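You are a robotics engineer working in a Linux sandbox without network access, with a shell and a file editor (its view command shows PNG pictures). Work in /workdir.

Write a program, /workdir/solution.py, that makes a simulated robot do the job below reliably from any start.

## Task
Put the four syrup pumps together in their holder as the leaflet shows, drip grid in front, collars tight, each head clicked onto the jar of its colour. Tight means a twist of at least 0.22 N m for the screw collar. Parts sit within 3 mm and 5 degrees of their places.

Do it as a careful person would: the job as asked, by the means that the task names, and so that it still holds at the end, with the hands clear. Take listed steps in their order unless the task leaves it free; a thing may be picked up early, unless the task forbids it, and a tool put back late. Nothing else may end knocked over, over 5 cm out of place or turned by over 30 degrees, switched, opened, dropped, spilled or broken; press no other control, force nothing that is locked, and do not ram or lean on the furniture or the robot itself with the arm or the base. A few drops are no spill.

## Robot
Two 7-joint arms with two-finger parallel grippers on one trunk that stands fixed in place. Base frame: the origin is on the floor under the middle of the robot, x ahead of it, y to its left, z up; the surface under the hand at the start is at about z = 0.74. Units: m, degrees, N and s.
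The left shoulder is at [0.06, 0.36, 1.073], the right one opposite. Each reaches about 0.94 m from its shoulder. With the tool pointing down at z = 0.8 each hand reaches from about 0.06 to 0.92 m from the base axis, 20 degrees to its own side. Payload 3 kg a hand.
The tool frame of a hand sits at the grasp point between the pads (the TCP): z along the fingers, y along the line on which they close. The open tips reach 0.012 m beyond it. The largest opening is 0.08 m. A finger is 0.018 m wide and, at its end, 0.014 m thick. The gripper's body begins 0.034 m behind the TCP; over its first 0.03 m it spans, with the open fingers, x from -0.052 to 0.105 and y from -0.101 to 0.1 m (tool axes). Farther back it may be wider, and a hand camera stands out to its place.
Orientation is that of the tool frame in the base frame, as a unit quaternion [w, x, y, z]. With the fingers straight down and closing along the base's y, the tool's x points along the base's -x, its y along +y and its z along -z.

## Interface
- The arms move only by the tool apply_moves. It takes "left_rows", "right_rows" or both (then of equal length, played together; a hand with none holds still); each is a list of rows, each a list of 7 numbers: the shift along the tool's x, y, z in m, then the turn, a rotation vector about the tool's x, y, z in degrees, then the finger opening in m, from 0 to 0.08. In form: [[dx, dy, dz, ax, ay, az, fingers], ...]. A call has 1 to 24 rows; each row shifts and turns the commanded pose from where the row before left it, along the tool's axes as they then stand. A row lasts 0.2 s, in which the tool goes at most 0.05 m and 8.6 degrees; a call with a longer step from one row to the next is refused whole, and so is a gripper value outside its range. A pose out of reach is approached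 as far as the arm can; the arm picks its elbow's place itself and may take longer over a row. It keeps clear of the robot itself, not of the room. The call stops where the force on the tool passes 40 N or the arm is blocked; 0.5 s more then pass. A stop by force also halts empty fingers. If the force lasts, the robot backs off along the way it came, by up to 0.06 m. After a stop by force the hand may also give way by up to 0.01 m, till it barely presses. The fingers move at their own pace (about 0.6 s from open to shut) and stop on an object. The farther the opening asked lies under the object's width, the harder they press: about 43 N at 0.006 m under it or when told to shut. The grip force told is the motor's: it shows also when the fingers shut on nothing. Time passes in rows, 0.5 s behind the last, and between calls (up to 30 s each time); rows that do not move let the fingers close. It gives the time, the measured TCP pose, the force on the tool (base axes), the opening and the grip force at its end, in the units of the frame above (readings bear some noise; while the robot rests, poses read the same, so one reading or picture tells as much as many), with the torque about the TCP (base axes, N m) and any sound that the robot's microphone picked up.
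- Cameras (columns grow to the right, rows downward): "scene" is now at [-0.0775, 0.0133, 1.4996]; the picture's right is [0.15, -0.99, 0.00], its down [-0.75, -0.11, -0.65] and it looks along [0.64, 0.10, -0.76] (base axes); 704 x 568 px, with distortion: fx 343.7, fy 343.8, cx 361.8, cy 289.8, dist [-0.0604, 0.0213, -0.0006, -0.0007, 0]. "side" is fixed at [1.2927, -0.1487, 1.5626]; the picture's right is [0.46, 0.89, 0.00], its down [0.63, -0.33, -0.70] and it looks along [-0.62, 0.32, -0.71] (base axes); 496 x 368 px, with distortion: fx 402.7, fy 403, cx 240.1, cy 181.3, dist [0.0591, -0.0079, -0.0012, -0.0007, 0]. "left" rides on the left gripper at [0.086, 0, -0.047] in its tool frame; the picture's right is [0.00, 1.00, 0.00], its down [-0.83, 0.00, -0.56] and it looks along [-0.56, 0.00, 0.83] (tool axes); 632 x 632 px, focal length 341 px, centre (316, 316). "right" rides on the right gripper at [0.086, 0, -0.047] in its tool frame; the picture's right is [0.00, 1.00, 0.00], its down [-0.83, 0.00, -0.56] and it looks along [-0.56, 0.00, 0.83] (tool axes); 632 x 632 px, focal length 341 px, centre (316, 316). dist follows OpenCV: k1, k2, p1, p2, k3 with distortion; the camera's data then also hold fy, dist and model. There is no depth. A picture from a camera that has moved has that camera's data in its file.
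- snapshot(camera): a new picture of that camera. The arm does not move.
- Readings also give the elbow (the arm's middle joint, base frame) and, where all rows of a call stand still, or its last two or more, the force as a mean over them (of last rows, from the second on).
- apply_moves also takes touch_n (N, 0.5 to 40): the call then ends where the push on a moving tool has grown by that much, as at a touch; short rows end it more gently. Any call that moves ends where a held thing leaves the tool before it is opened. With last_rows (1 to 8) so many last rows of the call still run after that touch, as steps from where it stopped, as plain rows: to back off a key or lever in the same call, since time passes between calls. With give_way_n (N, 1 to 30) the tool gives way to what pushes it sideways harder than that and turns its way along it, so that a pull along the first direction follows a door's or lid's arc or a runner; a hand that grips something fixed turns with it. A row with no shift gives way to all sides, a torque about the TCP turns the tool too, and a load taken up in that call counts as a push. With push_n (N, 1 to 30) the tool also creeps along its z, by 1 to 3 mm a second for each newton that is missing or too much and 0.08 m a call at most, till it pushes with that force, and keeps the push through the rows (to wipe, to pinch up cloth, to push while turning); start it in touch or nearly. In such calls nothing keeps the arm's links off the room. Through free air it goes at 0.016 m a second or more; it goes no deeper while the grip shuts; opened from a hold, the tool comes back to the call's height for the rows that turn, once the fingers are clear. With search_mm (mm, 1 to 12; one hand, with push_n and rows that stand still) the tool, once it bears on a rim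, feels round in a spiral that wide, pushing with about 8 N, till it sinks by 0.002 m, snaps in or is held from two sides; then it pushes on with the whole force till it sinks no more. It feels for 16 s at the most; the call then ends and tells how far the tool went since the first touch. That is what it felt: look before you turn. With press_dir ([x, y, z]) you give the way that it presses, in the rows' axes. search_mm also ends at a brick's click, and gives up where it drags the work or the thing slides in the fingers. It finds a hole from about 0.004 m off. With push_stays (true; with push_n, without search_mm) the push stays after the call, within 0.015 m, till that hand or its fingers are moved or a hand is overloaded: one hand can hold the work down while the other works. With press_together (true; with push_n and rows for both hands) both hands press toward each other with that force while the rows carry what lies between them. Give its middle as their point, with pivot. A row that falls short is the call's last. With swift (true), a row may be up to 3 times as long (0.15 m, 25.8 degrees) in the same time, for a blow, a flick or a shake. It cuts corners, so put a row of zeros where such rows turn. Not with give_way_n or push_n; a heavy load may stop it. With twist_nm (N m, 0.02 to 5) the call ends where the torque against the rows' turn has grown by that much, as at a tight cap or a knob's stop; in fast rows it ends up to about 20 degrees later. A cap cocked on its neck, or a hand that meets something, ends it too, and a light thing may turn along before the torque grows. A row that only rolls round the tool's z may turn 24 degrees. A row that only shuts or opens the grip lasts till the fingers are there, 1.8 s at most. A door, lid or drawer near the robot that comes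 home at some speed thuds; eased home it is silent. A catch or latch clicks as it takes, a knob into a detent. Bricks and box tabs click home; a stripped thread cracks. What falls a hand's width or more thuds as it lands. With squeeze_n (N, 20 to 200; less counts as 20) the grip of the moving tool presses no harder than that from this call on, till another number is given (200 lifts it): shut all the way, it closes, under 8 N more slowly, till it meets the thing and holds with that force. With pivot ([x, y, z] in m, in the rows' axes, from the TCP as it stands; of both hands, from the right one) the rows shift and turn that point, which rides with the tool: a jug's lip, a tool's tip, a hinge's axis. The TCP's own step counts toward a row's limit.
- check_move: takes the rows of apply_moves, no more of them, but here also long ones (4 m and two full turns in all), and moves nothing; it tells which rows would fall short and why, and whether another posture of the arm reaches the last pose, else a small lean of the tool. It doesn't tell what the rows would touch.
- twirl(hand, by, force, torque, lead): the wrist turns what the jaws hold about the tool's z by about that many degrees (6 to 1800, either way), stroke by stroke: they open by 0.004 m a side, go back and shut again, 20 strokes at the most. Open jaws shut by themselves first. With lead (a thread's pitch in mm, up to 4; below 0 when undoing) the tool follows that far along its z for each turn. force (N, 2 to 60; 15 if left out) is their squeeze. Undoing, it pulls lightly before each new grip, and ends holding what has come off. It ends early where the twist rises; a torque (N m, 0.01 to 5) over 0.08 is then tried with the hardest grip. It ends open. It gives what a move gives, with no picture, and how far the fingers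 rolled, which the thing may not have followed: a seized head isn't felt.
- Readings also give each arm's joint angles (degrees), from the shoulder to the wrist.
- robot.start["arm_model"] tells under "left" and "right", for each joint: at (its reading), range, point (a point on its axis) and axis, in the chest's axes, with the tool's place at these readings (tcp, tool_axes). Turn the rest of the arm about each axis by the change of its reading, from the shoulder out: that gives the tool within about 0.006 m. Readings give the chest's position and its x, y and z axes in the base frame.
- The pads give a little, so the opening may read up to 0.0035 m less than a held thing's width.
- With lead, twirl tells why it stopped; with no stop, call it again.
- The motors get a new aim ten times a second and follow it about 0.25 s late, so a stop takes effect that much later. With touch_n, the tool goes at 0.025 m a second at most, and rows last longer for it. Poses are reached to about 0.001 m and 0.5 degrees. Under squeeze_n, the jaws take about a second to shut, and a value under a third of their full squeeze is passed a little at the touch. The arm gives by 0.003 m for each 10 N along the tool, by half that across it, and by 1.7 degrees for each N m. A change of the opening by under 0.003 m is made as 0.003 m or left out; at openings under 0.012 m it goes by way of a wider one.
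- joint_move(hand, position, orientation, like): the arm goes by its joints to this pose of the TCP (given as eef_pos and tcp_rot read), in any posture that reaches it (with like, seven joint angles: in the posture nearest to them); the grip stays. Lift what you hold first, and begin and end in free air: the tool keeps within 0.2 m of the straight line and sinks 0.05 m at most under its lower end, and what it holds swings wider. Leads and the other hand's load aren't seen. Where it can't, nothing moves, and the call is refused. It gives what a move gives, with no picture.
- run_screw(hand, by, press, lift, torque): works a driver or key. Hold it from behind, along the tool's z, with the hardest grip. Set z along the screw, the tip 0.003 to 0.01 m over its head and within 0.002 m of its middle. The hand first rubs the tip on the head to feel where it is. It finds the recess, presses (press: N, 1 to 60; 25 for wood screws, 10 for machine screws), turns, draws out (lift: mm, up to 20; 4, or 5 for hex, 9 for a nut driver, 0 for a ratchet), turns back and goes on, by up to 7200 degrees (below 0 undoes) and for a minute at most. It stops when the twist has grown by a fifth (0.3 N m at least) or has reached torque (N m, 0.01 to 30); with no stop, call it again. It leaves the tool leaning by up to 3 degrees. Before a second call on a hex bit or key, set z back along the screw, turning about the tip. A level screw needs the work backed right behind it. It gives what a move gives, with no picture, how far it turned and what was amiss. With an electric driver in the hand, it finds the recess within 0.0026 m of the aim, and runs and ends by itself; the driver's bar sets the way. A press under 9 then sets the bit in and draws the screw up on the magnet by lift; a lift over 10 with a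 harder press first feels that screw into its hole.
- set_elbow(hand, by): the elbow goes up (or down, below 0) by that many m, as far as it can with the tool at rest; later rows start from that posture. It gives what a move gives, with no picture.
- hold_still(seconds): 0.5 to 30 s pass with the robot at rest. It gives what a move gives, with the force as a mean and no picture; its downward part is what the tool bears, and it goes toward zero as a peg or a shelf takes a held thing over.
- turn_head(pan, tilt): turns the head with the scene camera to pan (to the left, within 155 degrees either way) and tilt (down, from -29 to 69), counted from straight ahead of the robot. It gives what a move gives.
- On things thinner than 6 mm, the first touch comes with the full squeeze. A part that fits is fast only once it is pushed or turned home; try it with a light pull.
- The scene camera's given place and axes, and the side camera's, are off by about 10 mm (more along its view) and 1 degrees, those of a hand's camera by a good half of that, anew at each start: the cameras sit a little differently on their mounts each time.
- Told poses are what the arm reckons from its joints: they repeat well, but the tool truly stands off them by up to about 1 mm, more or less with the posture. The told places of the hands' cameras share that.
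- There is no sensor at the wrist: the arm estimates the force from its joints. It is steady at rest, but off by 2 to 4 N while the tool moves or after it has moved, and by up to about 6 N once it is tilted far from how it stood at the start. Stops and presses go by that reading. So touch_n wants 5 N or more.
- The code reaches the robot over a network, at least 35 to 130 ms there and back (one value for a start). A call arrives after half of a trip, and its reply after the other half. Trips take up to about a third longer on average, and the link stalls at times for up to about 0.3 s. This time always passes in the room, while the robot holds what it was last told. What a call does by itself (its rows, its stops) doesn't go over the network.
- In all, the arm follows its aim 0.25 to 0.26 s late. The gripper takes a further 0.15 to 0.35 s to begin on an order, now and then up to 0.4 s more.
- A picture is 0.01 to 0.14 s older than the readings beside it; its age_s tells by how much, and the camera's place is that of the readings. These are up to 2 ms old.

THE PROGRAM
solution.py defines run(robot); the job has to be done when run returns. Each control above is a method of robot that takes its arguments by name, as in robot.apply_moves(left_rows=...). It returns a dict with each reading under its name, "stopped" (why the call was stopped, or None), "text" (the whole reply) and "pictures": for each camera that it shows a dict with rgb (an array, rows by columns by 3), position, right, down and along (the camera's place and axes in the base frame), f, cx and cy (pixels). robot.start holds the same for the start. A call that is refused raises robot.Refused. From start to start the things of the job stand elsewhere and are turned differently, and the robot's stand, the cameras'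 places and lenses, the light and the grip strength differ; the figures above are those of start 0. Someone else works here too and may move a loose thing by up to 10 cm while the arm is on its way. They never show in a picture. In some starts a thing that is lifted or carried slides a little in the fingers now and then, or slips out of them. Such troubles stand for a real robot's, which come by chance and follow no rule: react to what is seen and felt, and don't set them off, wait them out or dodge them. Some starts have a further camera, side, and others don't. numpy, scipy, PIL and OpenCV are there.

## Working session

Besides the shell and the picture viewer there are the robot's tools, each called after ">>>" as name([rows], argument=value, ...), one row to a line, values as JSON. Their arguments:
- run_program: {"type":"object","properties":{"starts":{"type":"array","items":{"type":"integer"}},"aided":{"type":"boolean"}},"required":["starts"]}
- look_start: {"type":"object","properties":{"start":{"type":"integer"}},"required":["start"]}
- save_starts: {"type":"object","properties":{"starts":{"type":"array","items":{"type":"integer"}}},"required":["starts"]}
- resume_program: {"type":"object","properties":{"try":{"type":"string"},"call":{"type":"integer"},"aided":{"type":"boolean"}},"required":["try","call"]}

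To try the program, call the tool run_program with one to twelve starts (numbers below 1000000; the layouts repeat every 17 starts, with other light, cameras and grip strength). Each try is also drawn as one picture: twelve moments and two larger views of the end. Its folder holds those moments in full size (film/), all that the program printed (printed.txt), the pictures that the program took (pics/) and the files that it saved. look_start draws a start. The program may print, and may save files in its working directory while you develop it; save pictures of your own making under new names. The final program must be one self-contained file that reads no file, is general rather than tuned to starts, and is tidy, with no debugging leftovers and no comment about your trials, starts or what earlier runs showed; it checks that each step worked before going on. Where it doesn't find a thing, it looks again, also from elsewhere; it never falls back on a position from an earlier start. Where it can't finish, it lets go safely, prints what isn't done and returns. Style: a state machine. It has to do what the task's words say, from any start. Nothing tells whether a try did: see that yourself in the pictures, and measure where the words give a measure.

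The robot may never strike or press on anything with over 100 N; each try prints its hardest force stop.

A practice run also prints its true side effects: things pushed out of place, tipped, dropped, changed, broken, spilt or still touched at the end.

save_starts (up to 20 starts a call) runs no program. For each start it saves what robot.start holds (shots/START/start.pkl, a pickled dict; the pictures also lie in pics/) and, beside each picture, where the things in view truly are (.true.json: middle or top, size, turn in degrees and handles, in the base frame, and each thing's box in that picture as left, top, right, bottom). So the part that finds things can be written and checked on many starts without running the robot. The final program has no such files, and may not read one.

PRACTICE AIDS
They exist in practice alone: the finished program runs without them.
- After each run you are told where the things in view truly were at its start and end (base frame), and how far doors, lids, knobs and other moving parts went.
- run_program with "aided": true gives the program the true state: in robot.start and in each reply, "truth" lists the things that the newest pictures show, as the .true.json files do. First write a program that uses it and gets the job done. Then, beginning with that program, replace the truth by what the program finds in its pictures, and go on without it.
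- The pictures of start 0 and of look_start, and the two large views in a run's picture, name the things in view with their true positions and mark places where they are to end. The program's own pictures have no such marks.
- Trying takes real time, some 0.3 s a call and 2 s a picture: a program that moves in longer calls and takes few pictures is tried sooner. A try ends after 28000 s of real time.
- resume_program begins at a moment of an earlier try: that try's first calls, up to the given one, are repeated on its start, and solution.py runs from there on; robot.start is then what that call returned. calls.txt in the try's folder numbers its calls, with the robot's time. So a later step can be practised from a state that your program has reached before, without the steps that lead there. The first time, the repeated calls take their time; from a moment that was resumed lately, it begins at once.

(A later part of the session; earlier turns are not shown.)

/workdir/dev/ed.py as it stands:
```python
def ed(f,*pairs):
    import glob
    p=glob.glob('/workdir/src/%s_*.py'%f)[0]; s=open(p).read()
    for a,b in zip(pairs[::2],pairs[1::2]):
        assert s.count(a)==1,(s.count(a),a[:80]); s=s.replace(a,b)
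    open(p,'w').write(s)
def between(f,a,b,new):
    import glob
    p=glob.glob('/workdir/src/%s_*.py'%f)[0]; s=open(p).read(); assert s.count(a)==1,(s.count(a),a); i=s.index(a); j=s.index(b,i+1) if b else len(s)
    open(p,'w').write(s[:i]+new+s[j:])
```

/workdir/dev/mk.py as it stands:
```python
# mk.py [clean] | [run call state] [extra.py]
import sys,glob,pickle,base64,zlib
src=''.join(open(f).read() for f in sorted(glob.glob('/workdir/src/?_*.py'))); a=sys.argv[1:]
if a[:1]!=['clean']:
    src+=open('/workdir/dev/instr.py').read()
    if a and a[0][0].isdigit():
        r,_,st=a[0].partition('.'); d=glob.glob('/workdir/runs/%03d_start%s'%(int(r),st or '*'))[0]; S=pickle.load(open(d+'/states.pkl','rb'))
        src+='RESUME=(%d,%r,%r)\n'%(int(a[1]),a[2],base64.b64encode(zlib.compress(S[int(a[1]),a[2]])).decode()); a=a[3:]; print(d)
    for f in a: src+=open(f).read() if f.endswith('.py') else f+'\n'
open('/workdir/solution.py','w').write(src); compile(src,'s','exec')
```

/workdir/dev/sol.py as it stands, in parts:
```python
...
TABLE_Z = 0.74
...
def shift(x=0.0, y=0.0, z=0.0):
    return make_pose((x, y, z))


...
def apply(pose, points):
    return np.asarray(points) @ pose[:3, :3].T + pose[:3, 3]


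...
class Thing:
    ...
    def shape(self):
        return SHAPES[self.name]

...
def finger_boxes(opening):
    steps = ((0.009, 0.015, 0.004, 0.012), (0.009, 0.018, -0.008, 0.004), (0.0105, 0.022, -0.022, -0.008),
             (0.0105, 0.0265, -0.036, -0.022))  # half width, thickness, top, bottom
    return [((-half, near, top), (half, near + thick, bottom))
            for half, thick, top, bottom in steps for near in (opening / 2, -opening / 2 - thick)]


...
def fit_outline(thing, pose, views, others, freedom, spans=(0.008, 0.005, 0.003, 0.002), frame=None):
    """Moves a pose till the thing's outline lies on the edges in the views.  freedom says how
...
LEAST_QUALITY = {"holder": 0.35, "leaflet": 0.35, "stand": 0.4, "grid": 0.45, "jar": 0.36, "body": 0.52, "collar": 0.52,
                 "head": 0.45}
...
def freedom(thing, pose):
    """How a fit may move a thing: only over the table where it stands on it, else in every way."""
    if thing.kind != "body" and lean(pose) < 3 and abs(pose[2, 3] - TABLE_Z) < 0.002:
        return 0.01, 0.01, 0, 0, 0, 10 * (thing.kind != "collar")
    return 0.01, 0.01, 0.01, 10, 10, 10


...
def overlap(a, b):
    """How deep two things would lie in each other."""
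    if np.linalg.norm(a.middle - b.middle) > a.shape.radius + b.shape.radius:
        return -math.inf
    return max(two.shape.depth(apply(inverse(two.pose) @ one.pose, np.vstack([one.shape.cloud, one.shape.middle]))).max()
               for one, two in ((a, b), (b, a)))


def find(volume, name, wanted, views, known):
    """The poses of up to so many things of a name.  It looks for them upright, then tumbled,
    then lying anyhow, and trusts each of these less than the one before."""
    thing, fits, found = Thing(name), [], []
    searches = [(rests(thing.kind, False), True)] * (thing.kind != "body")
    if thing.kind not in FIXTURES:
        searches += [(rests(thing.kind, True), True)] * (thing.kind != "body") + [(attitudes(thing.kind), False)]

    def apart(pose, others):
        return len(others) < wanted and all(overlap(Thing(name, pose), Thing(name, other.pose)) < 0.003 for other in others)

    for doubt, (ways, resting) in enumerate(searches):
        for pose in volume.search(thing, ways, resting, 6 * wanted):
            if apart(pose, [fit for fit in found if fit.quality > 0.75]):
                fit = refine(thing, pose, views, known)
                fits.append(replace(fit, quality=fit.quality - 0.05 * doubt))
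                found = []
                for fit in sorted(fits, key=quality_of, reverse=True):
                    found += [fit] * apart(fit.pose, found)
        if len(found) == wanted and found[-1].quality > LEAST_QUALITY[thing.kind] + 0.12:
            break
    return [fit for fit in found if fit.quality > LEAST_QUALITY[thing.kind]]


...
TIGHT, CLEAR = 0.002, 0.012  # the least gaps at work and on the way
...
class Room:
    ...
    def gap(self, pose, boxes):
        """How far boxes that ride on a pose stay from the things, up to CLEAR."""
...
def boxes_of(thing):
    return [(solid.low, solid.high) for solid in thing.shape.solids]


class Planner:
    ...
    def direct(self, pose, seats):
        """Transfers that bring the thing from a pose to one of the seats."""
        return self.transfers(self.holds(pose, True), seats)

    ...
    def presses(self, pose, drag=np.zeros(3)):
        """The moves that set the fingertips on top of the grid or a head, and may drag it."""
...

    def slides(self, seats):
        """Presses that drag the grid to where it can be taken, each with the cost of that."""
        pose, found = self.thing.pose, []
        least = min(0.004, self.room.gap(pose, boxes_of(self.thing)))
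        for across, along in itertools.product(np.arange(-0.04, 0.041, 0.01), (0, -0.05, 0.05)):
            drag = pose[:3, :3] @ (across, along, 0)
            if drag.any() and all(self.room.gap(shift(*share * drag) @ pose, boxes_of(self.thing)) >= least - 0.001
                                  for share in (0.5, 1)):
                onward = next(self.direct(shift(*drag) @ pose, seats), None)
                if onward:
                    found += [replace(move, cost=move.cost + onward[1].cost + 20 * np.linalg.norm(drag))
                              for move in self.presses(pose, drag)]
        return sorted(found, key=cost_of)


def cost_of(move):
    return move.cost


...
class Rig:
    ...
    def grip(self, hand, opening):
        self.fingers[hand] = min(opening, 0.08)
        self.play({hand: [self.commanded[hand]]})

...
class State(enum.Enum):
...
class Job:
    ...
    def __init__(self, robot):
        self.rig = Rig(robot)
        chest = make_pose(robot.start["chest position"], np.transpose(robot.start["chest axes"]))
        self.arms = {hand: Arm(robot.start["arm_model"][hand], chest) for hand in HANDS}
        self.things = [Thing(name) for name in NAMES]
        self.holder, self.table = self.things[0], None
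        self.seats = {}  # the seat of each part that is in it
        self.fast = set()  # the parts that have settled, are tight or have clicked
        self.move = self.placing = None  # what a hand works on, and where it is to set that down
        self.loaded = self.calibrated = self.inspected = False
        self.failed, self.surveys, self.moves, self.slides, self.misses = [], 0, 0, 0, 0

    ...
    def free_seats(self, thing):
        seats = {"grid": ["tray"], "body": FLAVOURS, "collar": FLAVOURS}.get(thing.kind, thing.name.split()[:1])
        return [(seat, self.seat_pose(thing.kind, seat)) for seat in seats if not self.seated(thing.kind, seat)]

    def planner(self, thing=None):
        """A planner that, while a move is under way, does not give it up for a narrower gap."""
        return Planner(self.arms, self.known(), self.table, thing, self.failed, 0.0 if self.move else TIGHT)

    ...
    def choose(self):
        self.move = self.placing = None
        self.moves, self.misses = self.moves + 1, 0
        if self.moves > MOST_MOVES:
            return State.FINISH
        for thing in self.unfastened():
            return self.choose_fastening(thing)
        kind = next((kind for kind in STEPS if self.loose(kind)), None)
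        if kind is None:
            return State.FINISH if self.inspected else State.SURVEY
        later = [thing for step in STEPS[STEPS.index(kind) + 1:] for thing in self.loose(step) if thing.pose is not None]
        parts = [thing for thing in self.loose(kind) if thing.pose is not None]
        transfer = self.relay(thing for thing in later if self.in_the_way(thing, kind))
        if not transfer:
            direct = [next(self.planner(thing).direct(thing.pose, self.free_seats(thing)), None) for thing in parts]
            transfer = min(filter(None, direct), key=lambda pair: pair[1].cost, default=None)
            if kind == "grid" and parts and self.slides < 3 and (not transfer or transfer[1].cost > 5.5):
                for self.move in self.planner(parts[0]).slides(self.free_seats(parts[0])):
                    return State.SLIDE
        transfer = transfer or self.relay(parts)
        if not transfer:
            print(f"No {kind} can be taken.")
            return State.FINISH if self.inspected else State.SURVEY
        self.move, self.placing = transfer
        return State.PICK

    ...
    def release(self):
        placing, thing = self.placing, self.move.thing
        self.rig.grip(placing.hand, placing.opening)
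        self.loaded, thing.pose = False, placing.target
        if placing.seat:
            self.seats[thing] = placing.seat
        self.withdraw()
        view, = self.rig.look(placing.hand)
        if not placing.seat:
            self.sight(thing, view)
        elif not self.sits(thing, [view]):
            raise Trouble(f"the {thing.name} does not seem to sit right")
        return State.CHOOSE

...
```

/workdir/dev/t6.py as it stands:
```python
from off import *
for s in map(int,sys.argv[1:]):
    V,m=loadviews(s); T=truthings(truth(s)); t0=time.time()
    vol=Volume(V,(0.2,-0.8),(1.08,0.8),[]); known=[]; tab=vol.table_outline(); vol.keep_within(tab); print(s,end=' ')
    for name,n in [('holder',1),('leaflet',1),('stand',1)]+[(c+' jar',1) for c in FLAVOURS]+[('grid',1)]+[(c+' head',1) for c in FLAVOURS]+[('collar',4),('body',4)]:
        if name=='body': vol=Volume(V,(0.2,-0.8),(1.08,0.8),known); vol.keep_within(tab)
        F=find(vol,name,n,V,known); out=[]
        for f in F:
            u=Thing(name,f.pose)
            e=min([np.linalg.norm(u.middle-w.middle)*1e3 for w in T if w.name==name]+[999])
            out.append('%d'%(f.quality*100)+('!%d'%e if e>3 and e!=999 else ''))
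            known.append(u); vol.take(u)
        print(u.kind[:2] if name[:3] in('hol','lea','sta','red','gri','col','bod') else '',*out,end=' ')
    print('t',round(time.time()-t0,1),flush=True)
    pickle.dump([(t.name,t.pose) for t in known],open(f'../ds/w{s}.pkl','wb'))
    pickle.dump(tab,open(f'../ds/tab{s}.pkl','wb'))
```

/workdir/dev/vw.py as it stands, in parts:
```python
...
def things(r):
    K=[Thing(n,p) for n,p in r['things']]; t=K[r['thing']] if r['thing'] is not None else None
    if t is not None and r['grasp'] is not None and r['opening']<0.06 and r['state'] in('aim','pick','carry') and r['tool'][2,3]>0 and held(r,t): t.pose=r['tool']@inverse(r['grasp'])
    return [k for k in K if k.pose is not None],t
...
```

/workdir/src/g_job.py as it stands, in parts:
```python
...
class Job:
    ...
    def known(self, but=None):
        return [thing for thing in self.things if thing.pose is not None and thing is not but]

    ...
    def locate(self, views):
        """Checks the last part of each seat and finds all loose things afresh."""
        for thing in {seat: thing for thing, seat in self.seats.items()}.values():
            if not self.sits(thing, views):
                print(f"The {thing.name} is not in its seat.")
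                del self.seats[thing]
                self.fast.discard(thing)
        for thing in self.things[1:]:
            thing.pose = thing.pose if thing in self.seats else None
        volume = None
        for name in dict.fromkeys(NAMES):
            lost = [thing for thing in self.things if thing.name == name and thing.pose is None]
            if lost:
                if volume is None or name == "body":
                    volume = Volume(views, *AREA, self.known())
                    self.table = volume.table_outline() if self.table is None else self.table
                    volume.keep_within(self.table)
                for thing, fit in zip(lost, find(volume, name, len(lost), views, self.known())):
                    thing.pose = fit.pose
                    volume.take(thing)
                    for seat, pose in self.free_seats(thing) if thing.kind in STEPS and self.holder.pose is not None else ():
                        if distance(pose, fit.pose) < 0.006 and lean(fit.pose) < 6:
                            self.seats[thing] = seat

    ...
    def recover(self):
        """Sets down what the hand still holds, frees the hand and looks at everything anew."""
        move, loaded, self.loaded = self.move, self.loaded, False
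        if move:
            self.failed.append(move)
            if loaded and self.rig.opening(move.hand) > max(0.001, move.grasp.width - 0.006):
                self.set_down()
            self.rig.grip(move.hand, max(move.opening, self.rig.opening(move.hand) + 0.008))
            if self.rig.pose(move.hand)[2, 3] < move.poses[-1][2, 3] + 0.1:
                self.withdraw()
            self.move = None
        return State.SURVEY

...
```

View /tmp/a.png

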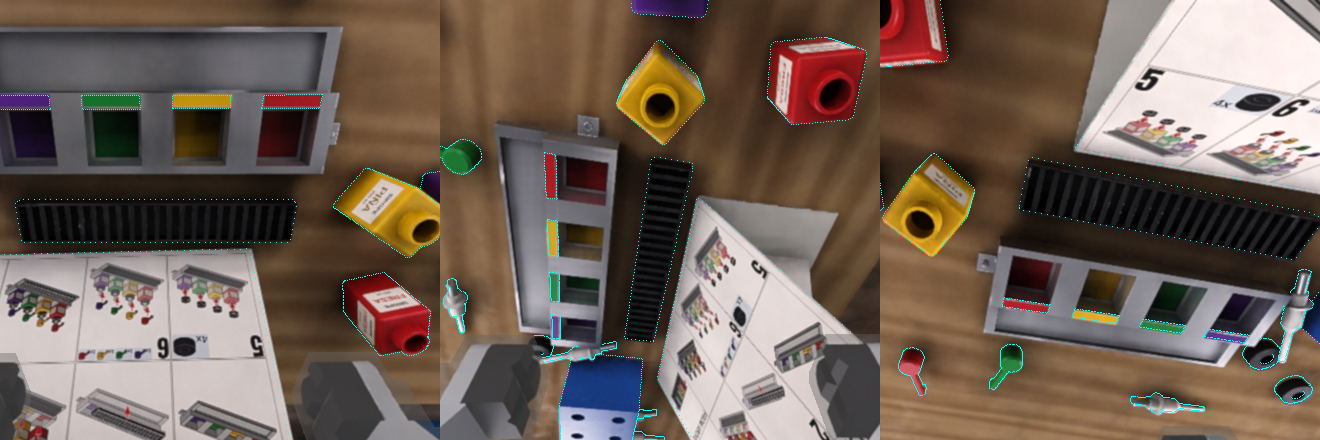

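```bash
cd /workdir/dev; cat > e4.py <<'E'
from ed import *
ed('a','''    steps = ((0.009, 0.015, 0.004, 0.012), (0.009, 0.018, -0.008, 0.004), (0.0105, 0.022, -0.022, -0.008),
             (0.0105, 0.0265, -0.036, -0.022))  # half width, thickness, top, bottom
''','''    steps = ((0.009, 0.015, 0.004, 0.012), (0.009, 0.018, -0.008, 0.004), (0.0105, 0.0195, -0.013, -0.008),
             (0.0105, 0.022, -0.022, -0.013), (0.0105, 0.0265, -0.036, -0.022))  # half width, thickness, top, bottom
''')
between('e','    def slides(self, seats):','\n\ndef cost_of','''    def slides(self, seats):
        """Presses that drag the grid to where it can be taken, each with the cost of that."""
        pose, found = self.thing.pose, []
        least = min(0.004, self.room.gap(pose, boxes_of(self.thing)))
        for along in (0, -0.05, 0.05, -0.1, 0.1):
            for across in np.arange(-0.04, 0.041, 0.004):
                drag = pose[:3, :3] @ (across, along, 0)
                if np.linalg.norm(drag) > 0.002 and all(self.room.gap(shift(*share * drag) @ pose, boxes_of(self.thing))
                                                        >= least - 0.001 for share in (0.5, 1)):
                    for _, placing in itertools.islice(self.direct(shift(*drag) @ pose, seats), 1):
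                        found += [replace(move, cost=move.cost + placing.cost + 20 * np.linalg.norm(drag))
                                  for move in self.presses(pose, drag)]
            if found:
                break
        return sorted(found, key=cost_of)
''')
ed('g','self.failed, 0.0 if self.move else TIGHT)','self.failed, self.least - TIGHT * bool(self.move))',
'''        self.failed, self.surveys''','''        self.least = TIGHT  # the narrowest gap to plan with
        self.failed, self.surveys''',
'''        if not transfer:
            print(f"No {kind}''','''        if not transfer and parts and self.least > -TIGHT:
            self.least -= TIGHT
            return State.CHOOSE
        if not transfer:
            print(f"No {kind}''',
'''        self.loaded, thing.pose = False, placing.target
''','''        self.loaded, self.least, thing.pose = False, TIGHT, placing.target
''',
'''            if kind == "grid" and parts and self.slides < 3 and (not transfer or transfer[1].cost > 5.5):
                for self.move in self.planner(parts[0]).slides(self.free_seats(parts[0])):
                    return State.SLIDE
''','''            cost = transfer[1].cost if transfer else math.inf
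            if kind == "grid" and parts and self.slides < 3 and cost > 5:
                for move in self.planner(parts[0]).slides(self.free_seats(parts[0])):
                    if move.cost < cost - 1:
                        self.move = move
                        return State.SLIDE
''')
E
python e4.py; (timeout 560 python p1.py 10 1 12 0 2 4 5 6 & timeout 560 python p1.py 7 8 11 14 16 ; wait) 2>&1 | sed 's/|jar.*|body/|body/' | cut -c1-330
```

```text
7 aside[r lean31 roll7 c1.9 at[21 12 16] skew0 gap12.0] |grid 1.8[l lean0 roll0 c0.1 at[ 0  0 25] skew0 gap9.3] |body 1.3 1.5 2.0 2.6 |collar 0.7 0.8 2.0 1.3 |head 0.6 0.6 1.5 0.3 t 15
8 aside[l lean7 roll-0 c0.6 at[ 4  0 -1] skew0 gap12.0] aside[l lean31 roll-8 c1.8 at[21 12 16] skew0 gap12.0] aside[l lean3 roll3 c1.4 at[24  0 16] skew0 gap12.0] |grid 1.7[r lean0 roll0 c0.0 at[ 0  0 25] skew0 gap12.0] |body 3.1 1.6 1.6 RELAY[l lean7 roll-0 c0.0 at[ 0  0 51] skew0 gap12.0] 1.4 |collar 1.1 0.7 0.8 1.0 |head 0.5
11 aside[r lean23 roll2 c1.6 at[ 0  0 56] skew20 gap10.8] aside[l lean3 roll-0 c1.7 at[ 7  0 -1] skew0 gap3.9] aside[r lean7 roll-0 c0.7 at[ 2  0 -1] skew0 gap12.0] |grid 1.7[l lean0 roll0 c0.0 at[ 0  0 25] skew0 gap12.0] |body 1.4 1.5 2.9 2.9 |collar 0.8 0.9 1.1 1.7 |head 0.5 0.6 0.2 0.3 t 41
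10 aside[l lean21 roll-5 c2.1 at[22 -8 16] skew2 gap6.4] |grid SLIDE[-0.008 -0.     0.   ] 8.2[r lean10 roll-10 c7.0 at[  0 -90  22] skew0 gap2.2] |body 3.6 1.8 1.5 2.5 |collar 1.0 1.2 0.8 1.3 |head 0.6 0.2 0.2 0.3 t 94
14 aside[l lean16 roll7 c2.8 at[23 -6 16] skew0 gap12.0] aside[r lean3 roll3 c1.4 at[24  0 16] skew0 gap12.0] |grid SLIDE[-0.02  -0.001  0.   ] 1.8[l lean0 roll0 c0.1 at[ 0  0 25] skew0 gap9.9] |body 1.6 1.4 1.9 6.0 |collar 0.8 0.7 0.8 1.2 |head 0.1 0.7 0.2 0.3 t 41
1 aside[r lean1 roll1 c1.3 at[24  0 16] skew0 gap12.0] aside[r lean26 roll2 c3.2 at[6 0 3] skew10 gap8.8] aside[r lean46 roll-8 c2.3 at[ 17 -17  16] skew0 gap12.0] |grid 2.7[l lean20 roll0 c1.1 at[ 0  0 27] skew0 gap7.8] |body 1.7 1.2 4.2 4.5 |collar 0.7 0.8 0.9 1.2 |head 0.5 0.3 0.3 0.9 t 27
16 aside[r lean9 roll0 c0.3 at[ 2  0 -1] skew0 gap12.0] |grid SLIDE[0.016 0.    0.   ] 3.4[r lean11 roll-5 c2.3 at[ 0  0 25] skew0 gap4.1] |body 1.7 1.4 1.9 4.8 |collar 0.8 0.9 0.9 0.9 |head 0.1 0.4 1.1 0.2 t 41
12 aside[r lean27 roll-1 c2.5 at[  6   0 -14] skew12 gap12.0] |grid SLIDE[ 0.024 -0.     0.   ] 1.7[l lean0 roll0 c0.0 at[ 0  0 25] skew0 gap11.7] |body 1.9 1.5 1.4 1.6 |collar 1.5 0.7 0.8 0.9 |head 0.5 0.5 0.3 0.7 t 46
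0 aside[r lean22 roll-0 c2.1 at[ 6  0 -6] skew0 gap4.0] aside[l lean3 roll-3 c1.3 at[24  0 16] skew0 gap12.0] aside[r lean17 roll-7 c1.7 at[23  6 16] skew0 gap10.3] |grid 5.0[l lean21 roll-5 c3.8 at[ 0  0 26] skew0 gap3.9] |body 1.5 1.8 1.4 1.3 |collar 0.7 0.7 0.8 1.5 |head 0.1 0.2 0.6 0.7 t 16
2 aside[l lean3 roll3 c1.4 at[24  0 16] skew0 gap12.0] |grid 2.1[l lean0 roll0 c0.4 at[ 0  0 25] skew0 gap5.8] |body 1.3 1.6 1.2 RELAY[l lean7 roll0 c0.9 at[ 4  0 -9] skew0 gap7.9] 2.8 |collar 0.8 0.7 0.9 0.8 |head 0.6 0.4 0.2 0.7 t 19
4 aside[r lean31 roll8 c2.0 at[21 12 16] skew0 gap9.2] |grid 3.6[l lean0 roll0 c1.9 at[  0 -30  25] skew0 gap5.0] |body 2.6 1.8 1.5 3.8 |collar 1.0 1.4 0.7 0.9 |head 1.1 0.2 0.2 1.3 t 14
5 aside[r lean8 roll-0 c1.2 at[4 0 0] skew0 gap9.7] aside[r lean17 roll-7 c1.7 at[23  6 16] skew0 gap12.0] aside[l lean17 roll-7 c2.1 at[23  6 16] skew0 gap5.9] aside[l lean15 roll-3 c1.6 at[23 -6 16] skew0 gap9.9] |grid 1.8[l lean0 roll0 c0.1 at[ 0  0 25] skew0 gap9.3] |body 1.7 1.7 2.8 3.2 |collar 0.8 1.4 0.8 0.8 |head 0.6 0.6
6 aside[r lean7 roll-0 c0.5 at[ 4  0 -1] skew0 gap12.0] aside[r lean0 roll0 c1.6 at[  7   0 -11] skew0 gap5.0] aside[r lean7 roll7 c1.6 at[24  0 16] skew0 gap12.0] aside[l lean7 roll7 c1.6 at[24  0 16] skew0 gap12.0] |grid 1.7[l lean0 roll0 c0.0 at[ 0  0 25] skew0 gap10.8] |body 1.5 2.0 1.7 4.3 |collar 0.8 1.0 0.7 0.8 |head 0.6 
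```

```bash
cd /workdir/dev; cat > e5.py <<'E'
from ed import *
ed('d','''def find(volume''','''def supported(thing, others):
    """Whether a thing lies on the table or touches one of the others."""
    lowest = apply(thing.pose, thing.shape.corners)[:, 2].min() - TABLE_Z
    return lowest > -0.005 and (lowest < 0.005 or any(overlap(thing, other) > -0.005 for other in others))


def sure(thing, fit):
    """Whether a fit is so good that no other is worth looking for."""
    return fit.quality > (0.48 if thing.kind == "jar" else 0.7)


def find(volume''',
'''                fits.append(replace(fit, quality=fit.quality - 0.05 * doubt))
''','''                if supported(Thing(name, fit.pose), known):
                    fits.append(replace(fit, quality=fit.quality - 0.05 * doubt))
''','''found[-1].quality > LEAST_QUALITY[thing.kind] + 0.12:''','''sure(thing, found[-1]):''')
ed('g','''        for thing in self.things[1:]:
            thing.pose = thing.pose if thing in self.seats else None
''','''        for thing in self.known(self.holder):
            if thing not in self.seats:
                fit = fit_outline(thing, thing.pose, views, self.known(thing), freedom(thing, thing.pose))
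                thing.pose = fit.pose
                if not (sure(thing, fit) and supported(thing, self.known(thing))):
                    thing.pose = None
''','finds all loose things afresh."""','every loose thing, and searches for those that have gone."""',
'''            self.rig.grip(move.hand, max(move.opening''','''            if loaded:
                move.thing.pose = None
            self.rig.grip(move.hand, max(move.opening''')
E
python e5.py; sed -n '/def locate/,/def sits/p' ../src/g_job.py | head -20; python mk.py; python t6.py 0 9 & python t6.py 5 14; wait
```

```text
    def locate(self, views):
        """Checks the last part of each seat and every loose thing, and searches for those that have gone."""
        for thing in {seat: thing for thing, seat in self.seats.items()}.values():
            if not self.sits(thing, views):
                print(f"The {thing.name} is not in its seat.")
                del self.seats[thing]
                self.fast.discard(thing)
        for thing in self.known(self.holder):
            if thing not in self.seats:
                fit = fit_outline(thing, thing.pose, views, self.known(thing), freedom(thing, thing.pose))
                thing.pose = fit.pose
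                if not (sure(thing, fit) and supported(thing, self.known(thing))):
                    thing.pose = None
        volume = None
        for name in dict.fromkeys(NAMES):
            lost = [thing for thing in self.things if thing.name == name and thing.pose is None]
            if lost:
                if volume is None or name == "body":
                    volume = Volume(views, *AREA, self.known())
                    self.table = volume.table_outline() if self.table is None else self.table
0 ho 87 le 82 st 97 ja 76  82  56  62 gr 72 he 92  86  90  77 co 98 95 92 90 5 ho 86 le 96 st 92 ja 80  65  56  59 gr 81 he 93  81  94  75 co 96 92 90 86 Traceback (most recent call last):
  File "/workdir/dev/t6.py", line 7, in <module>
    F=find(vol,name,n,V,known); out=[]
  File "/workdir/dev/sol.py", line 734, in find
    searches += [(rests(thing.kind, True), True)] * (thing.kind != "body") + [(attitudes(thing.kind), False)]
                  ~~~~~^^^^^^^^^^^^^^^^^^
  File "/workdir/dev/sol.py", line 568, in rests
    ways = ON_SIDE[kind] + ON_TOP.get(kind, []) if tumbled else [np.eye(4)]
           ~~~~~~~^^^^^^
KeyError: 'body'
Traceback (most recent call last):
  File "/workdir/dev/t6.py", line 7, in <module>
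    F=find(vol,name,n,V,known); out=[]
  File "/workdir/dev/sol.py", line 734, in find
    searches += [(rests(thing.kind, True), True)] * (thing.kind != "body") + [(attitudes(thing.kind), False)]
                  ~~~~~^^^^^^^^^^^^^^^^^^
  File "/workdir/dev/sol.py", line 568, in rests
    ways = ON_SIDE[kind] + ON_TOP.get(kind, []) if tumbled else [np.eye(4)]
           ~~~~~~~^^^^^^
KeyError: 'body'
```

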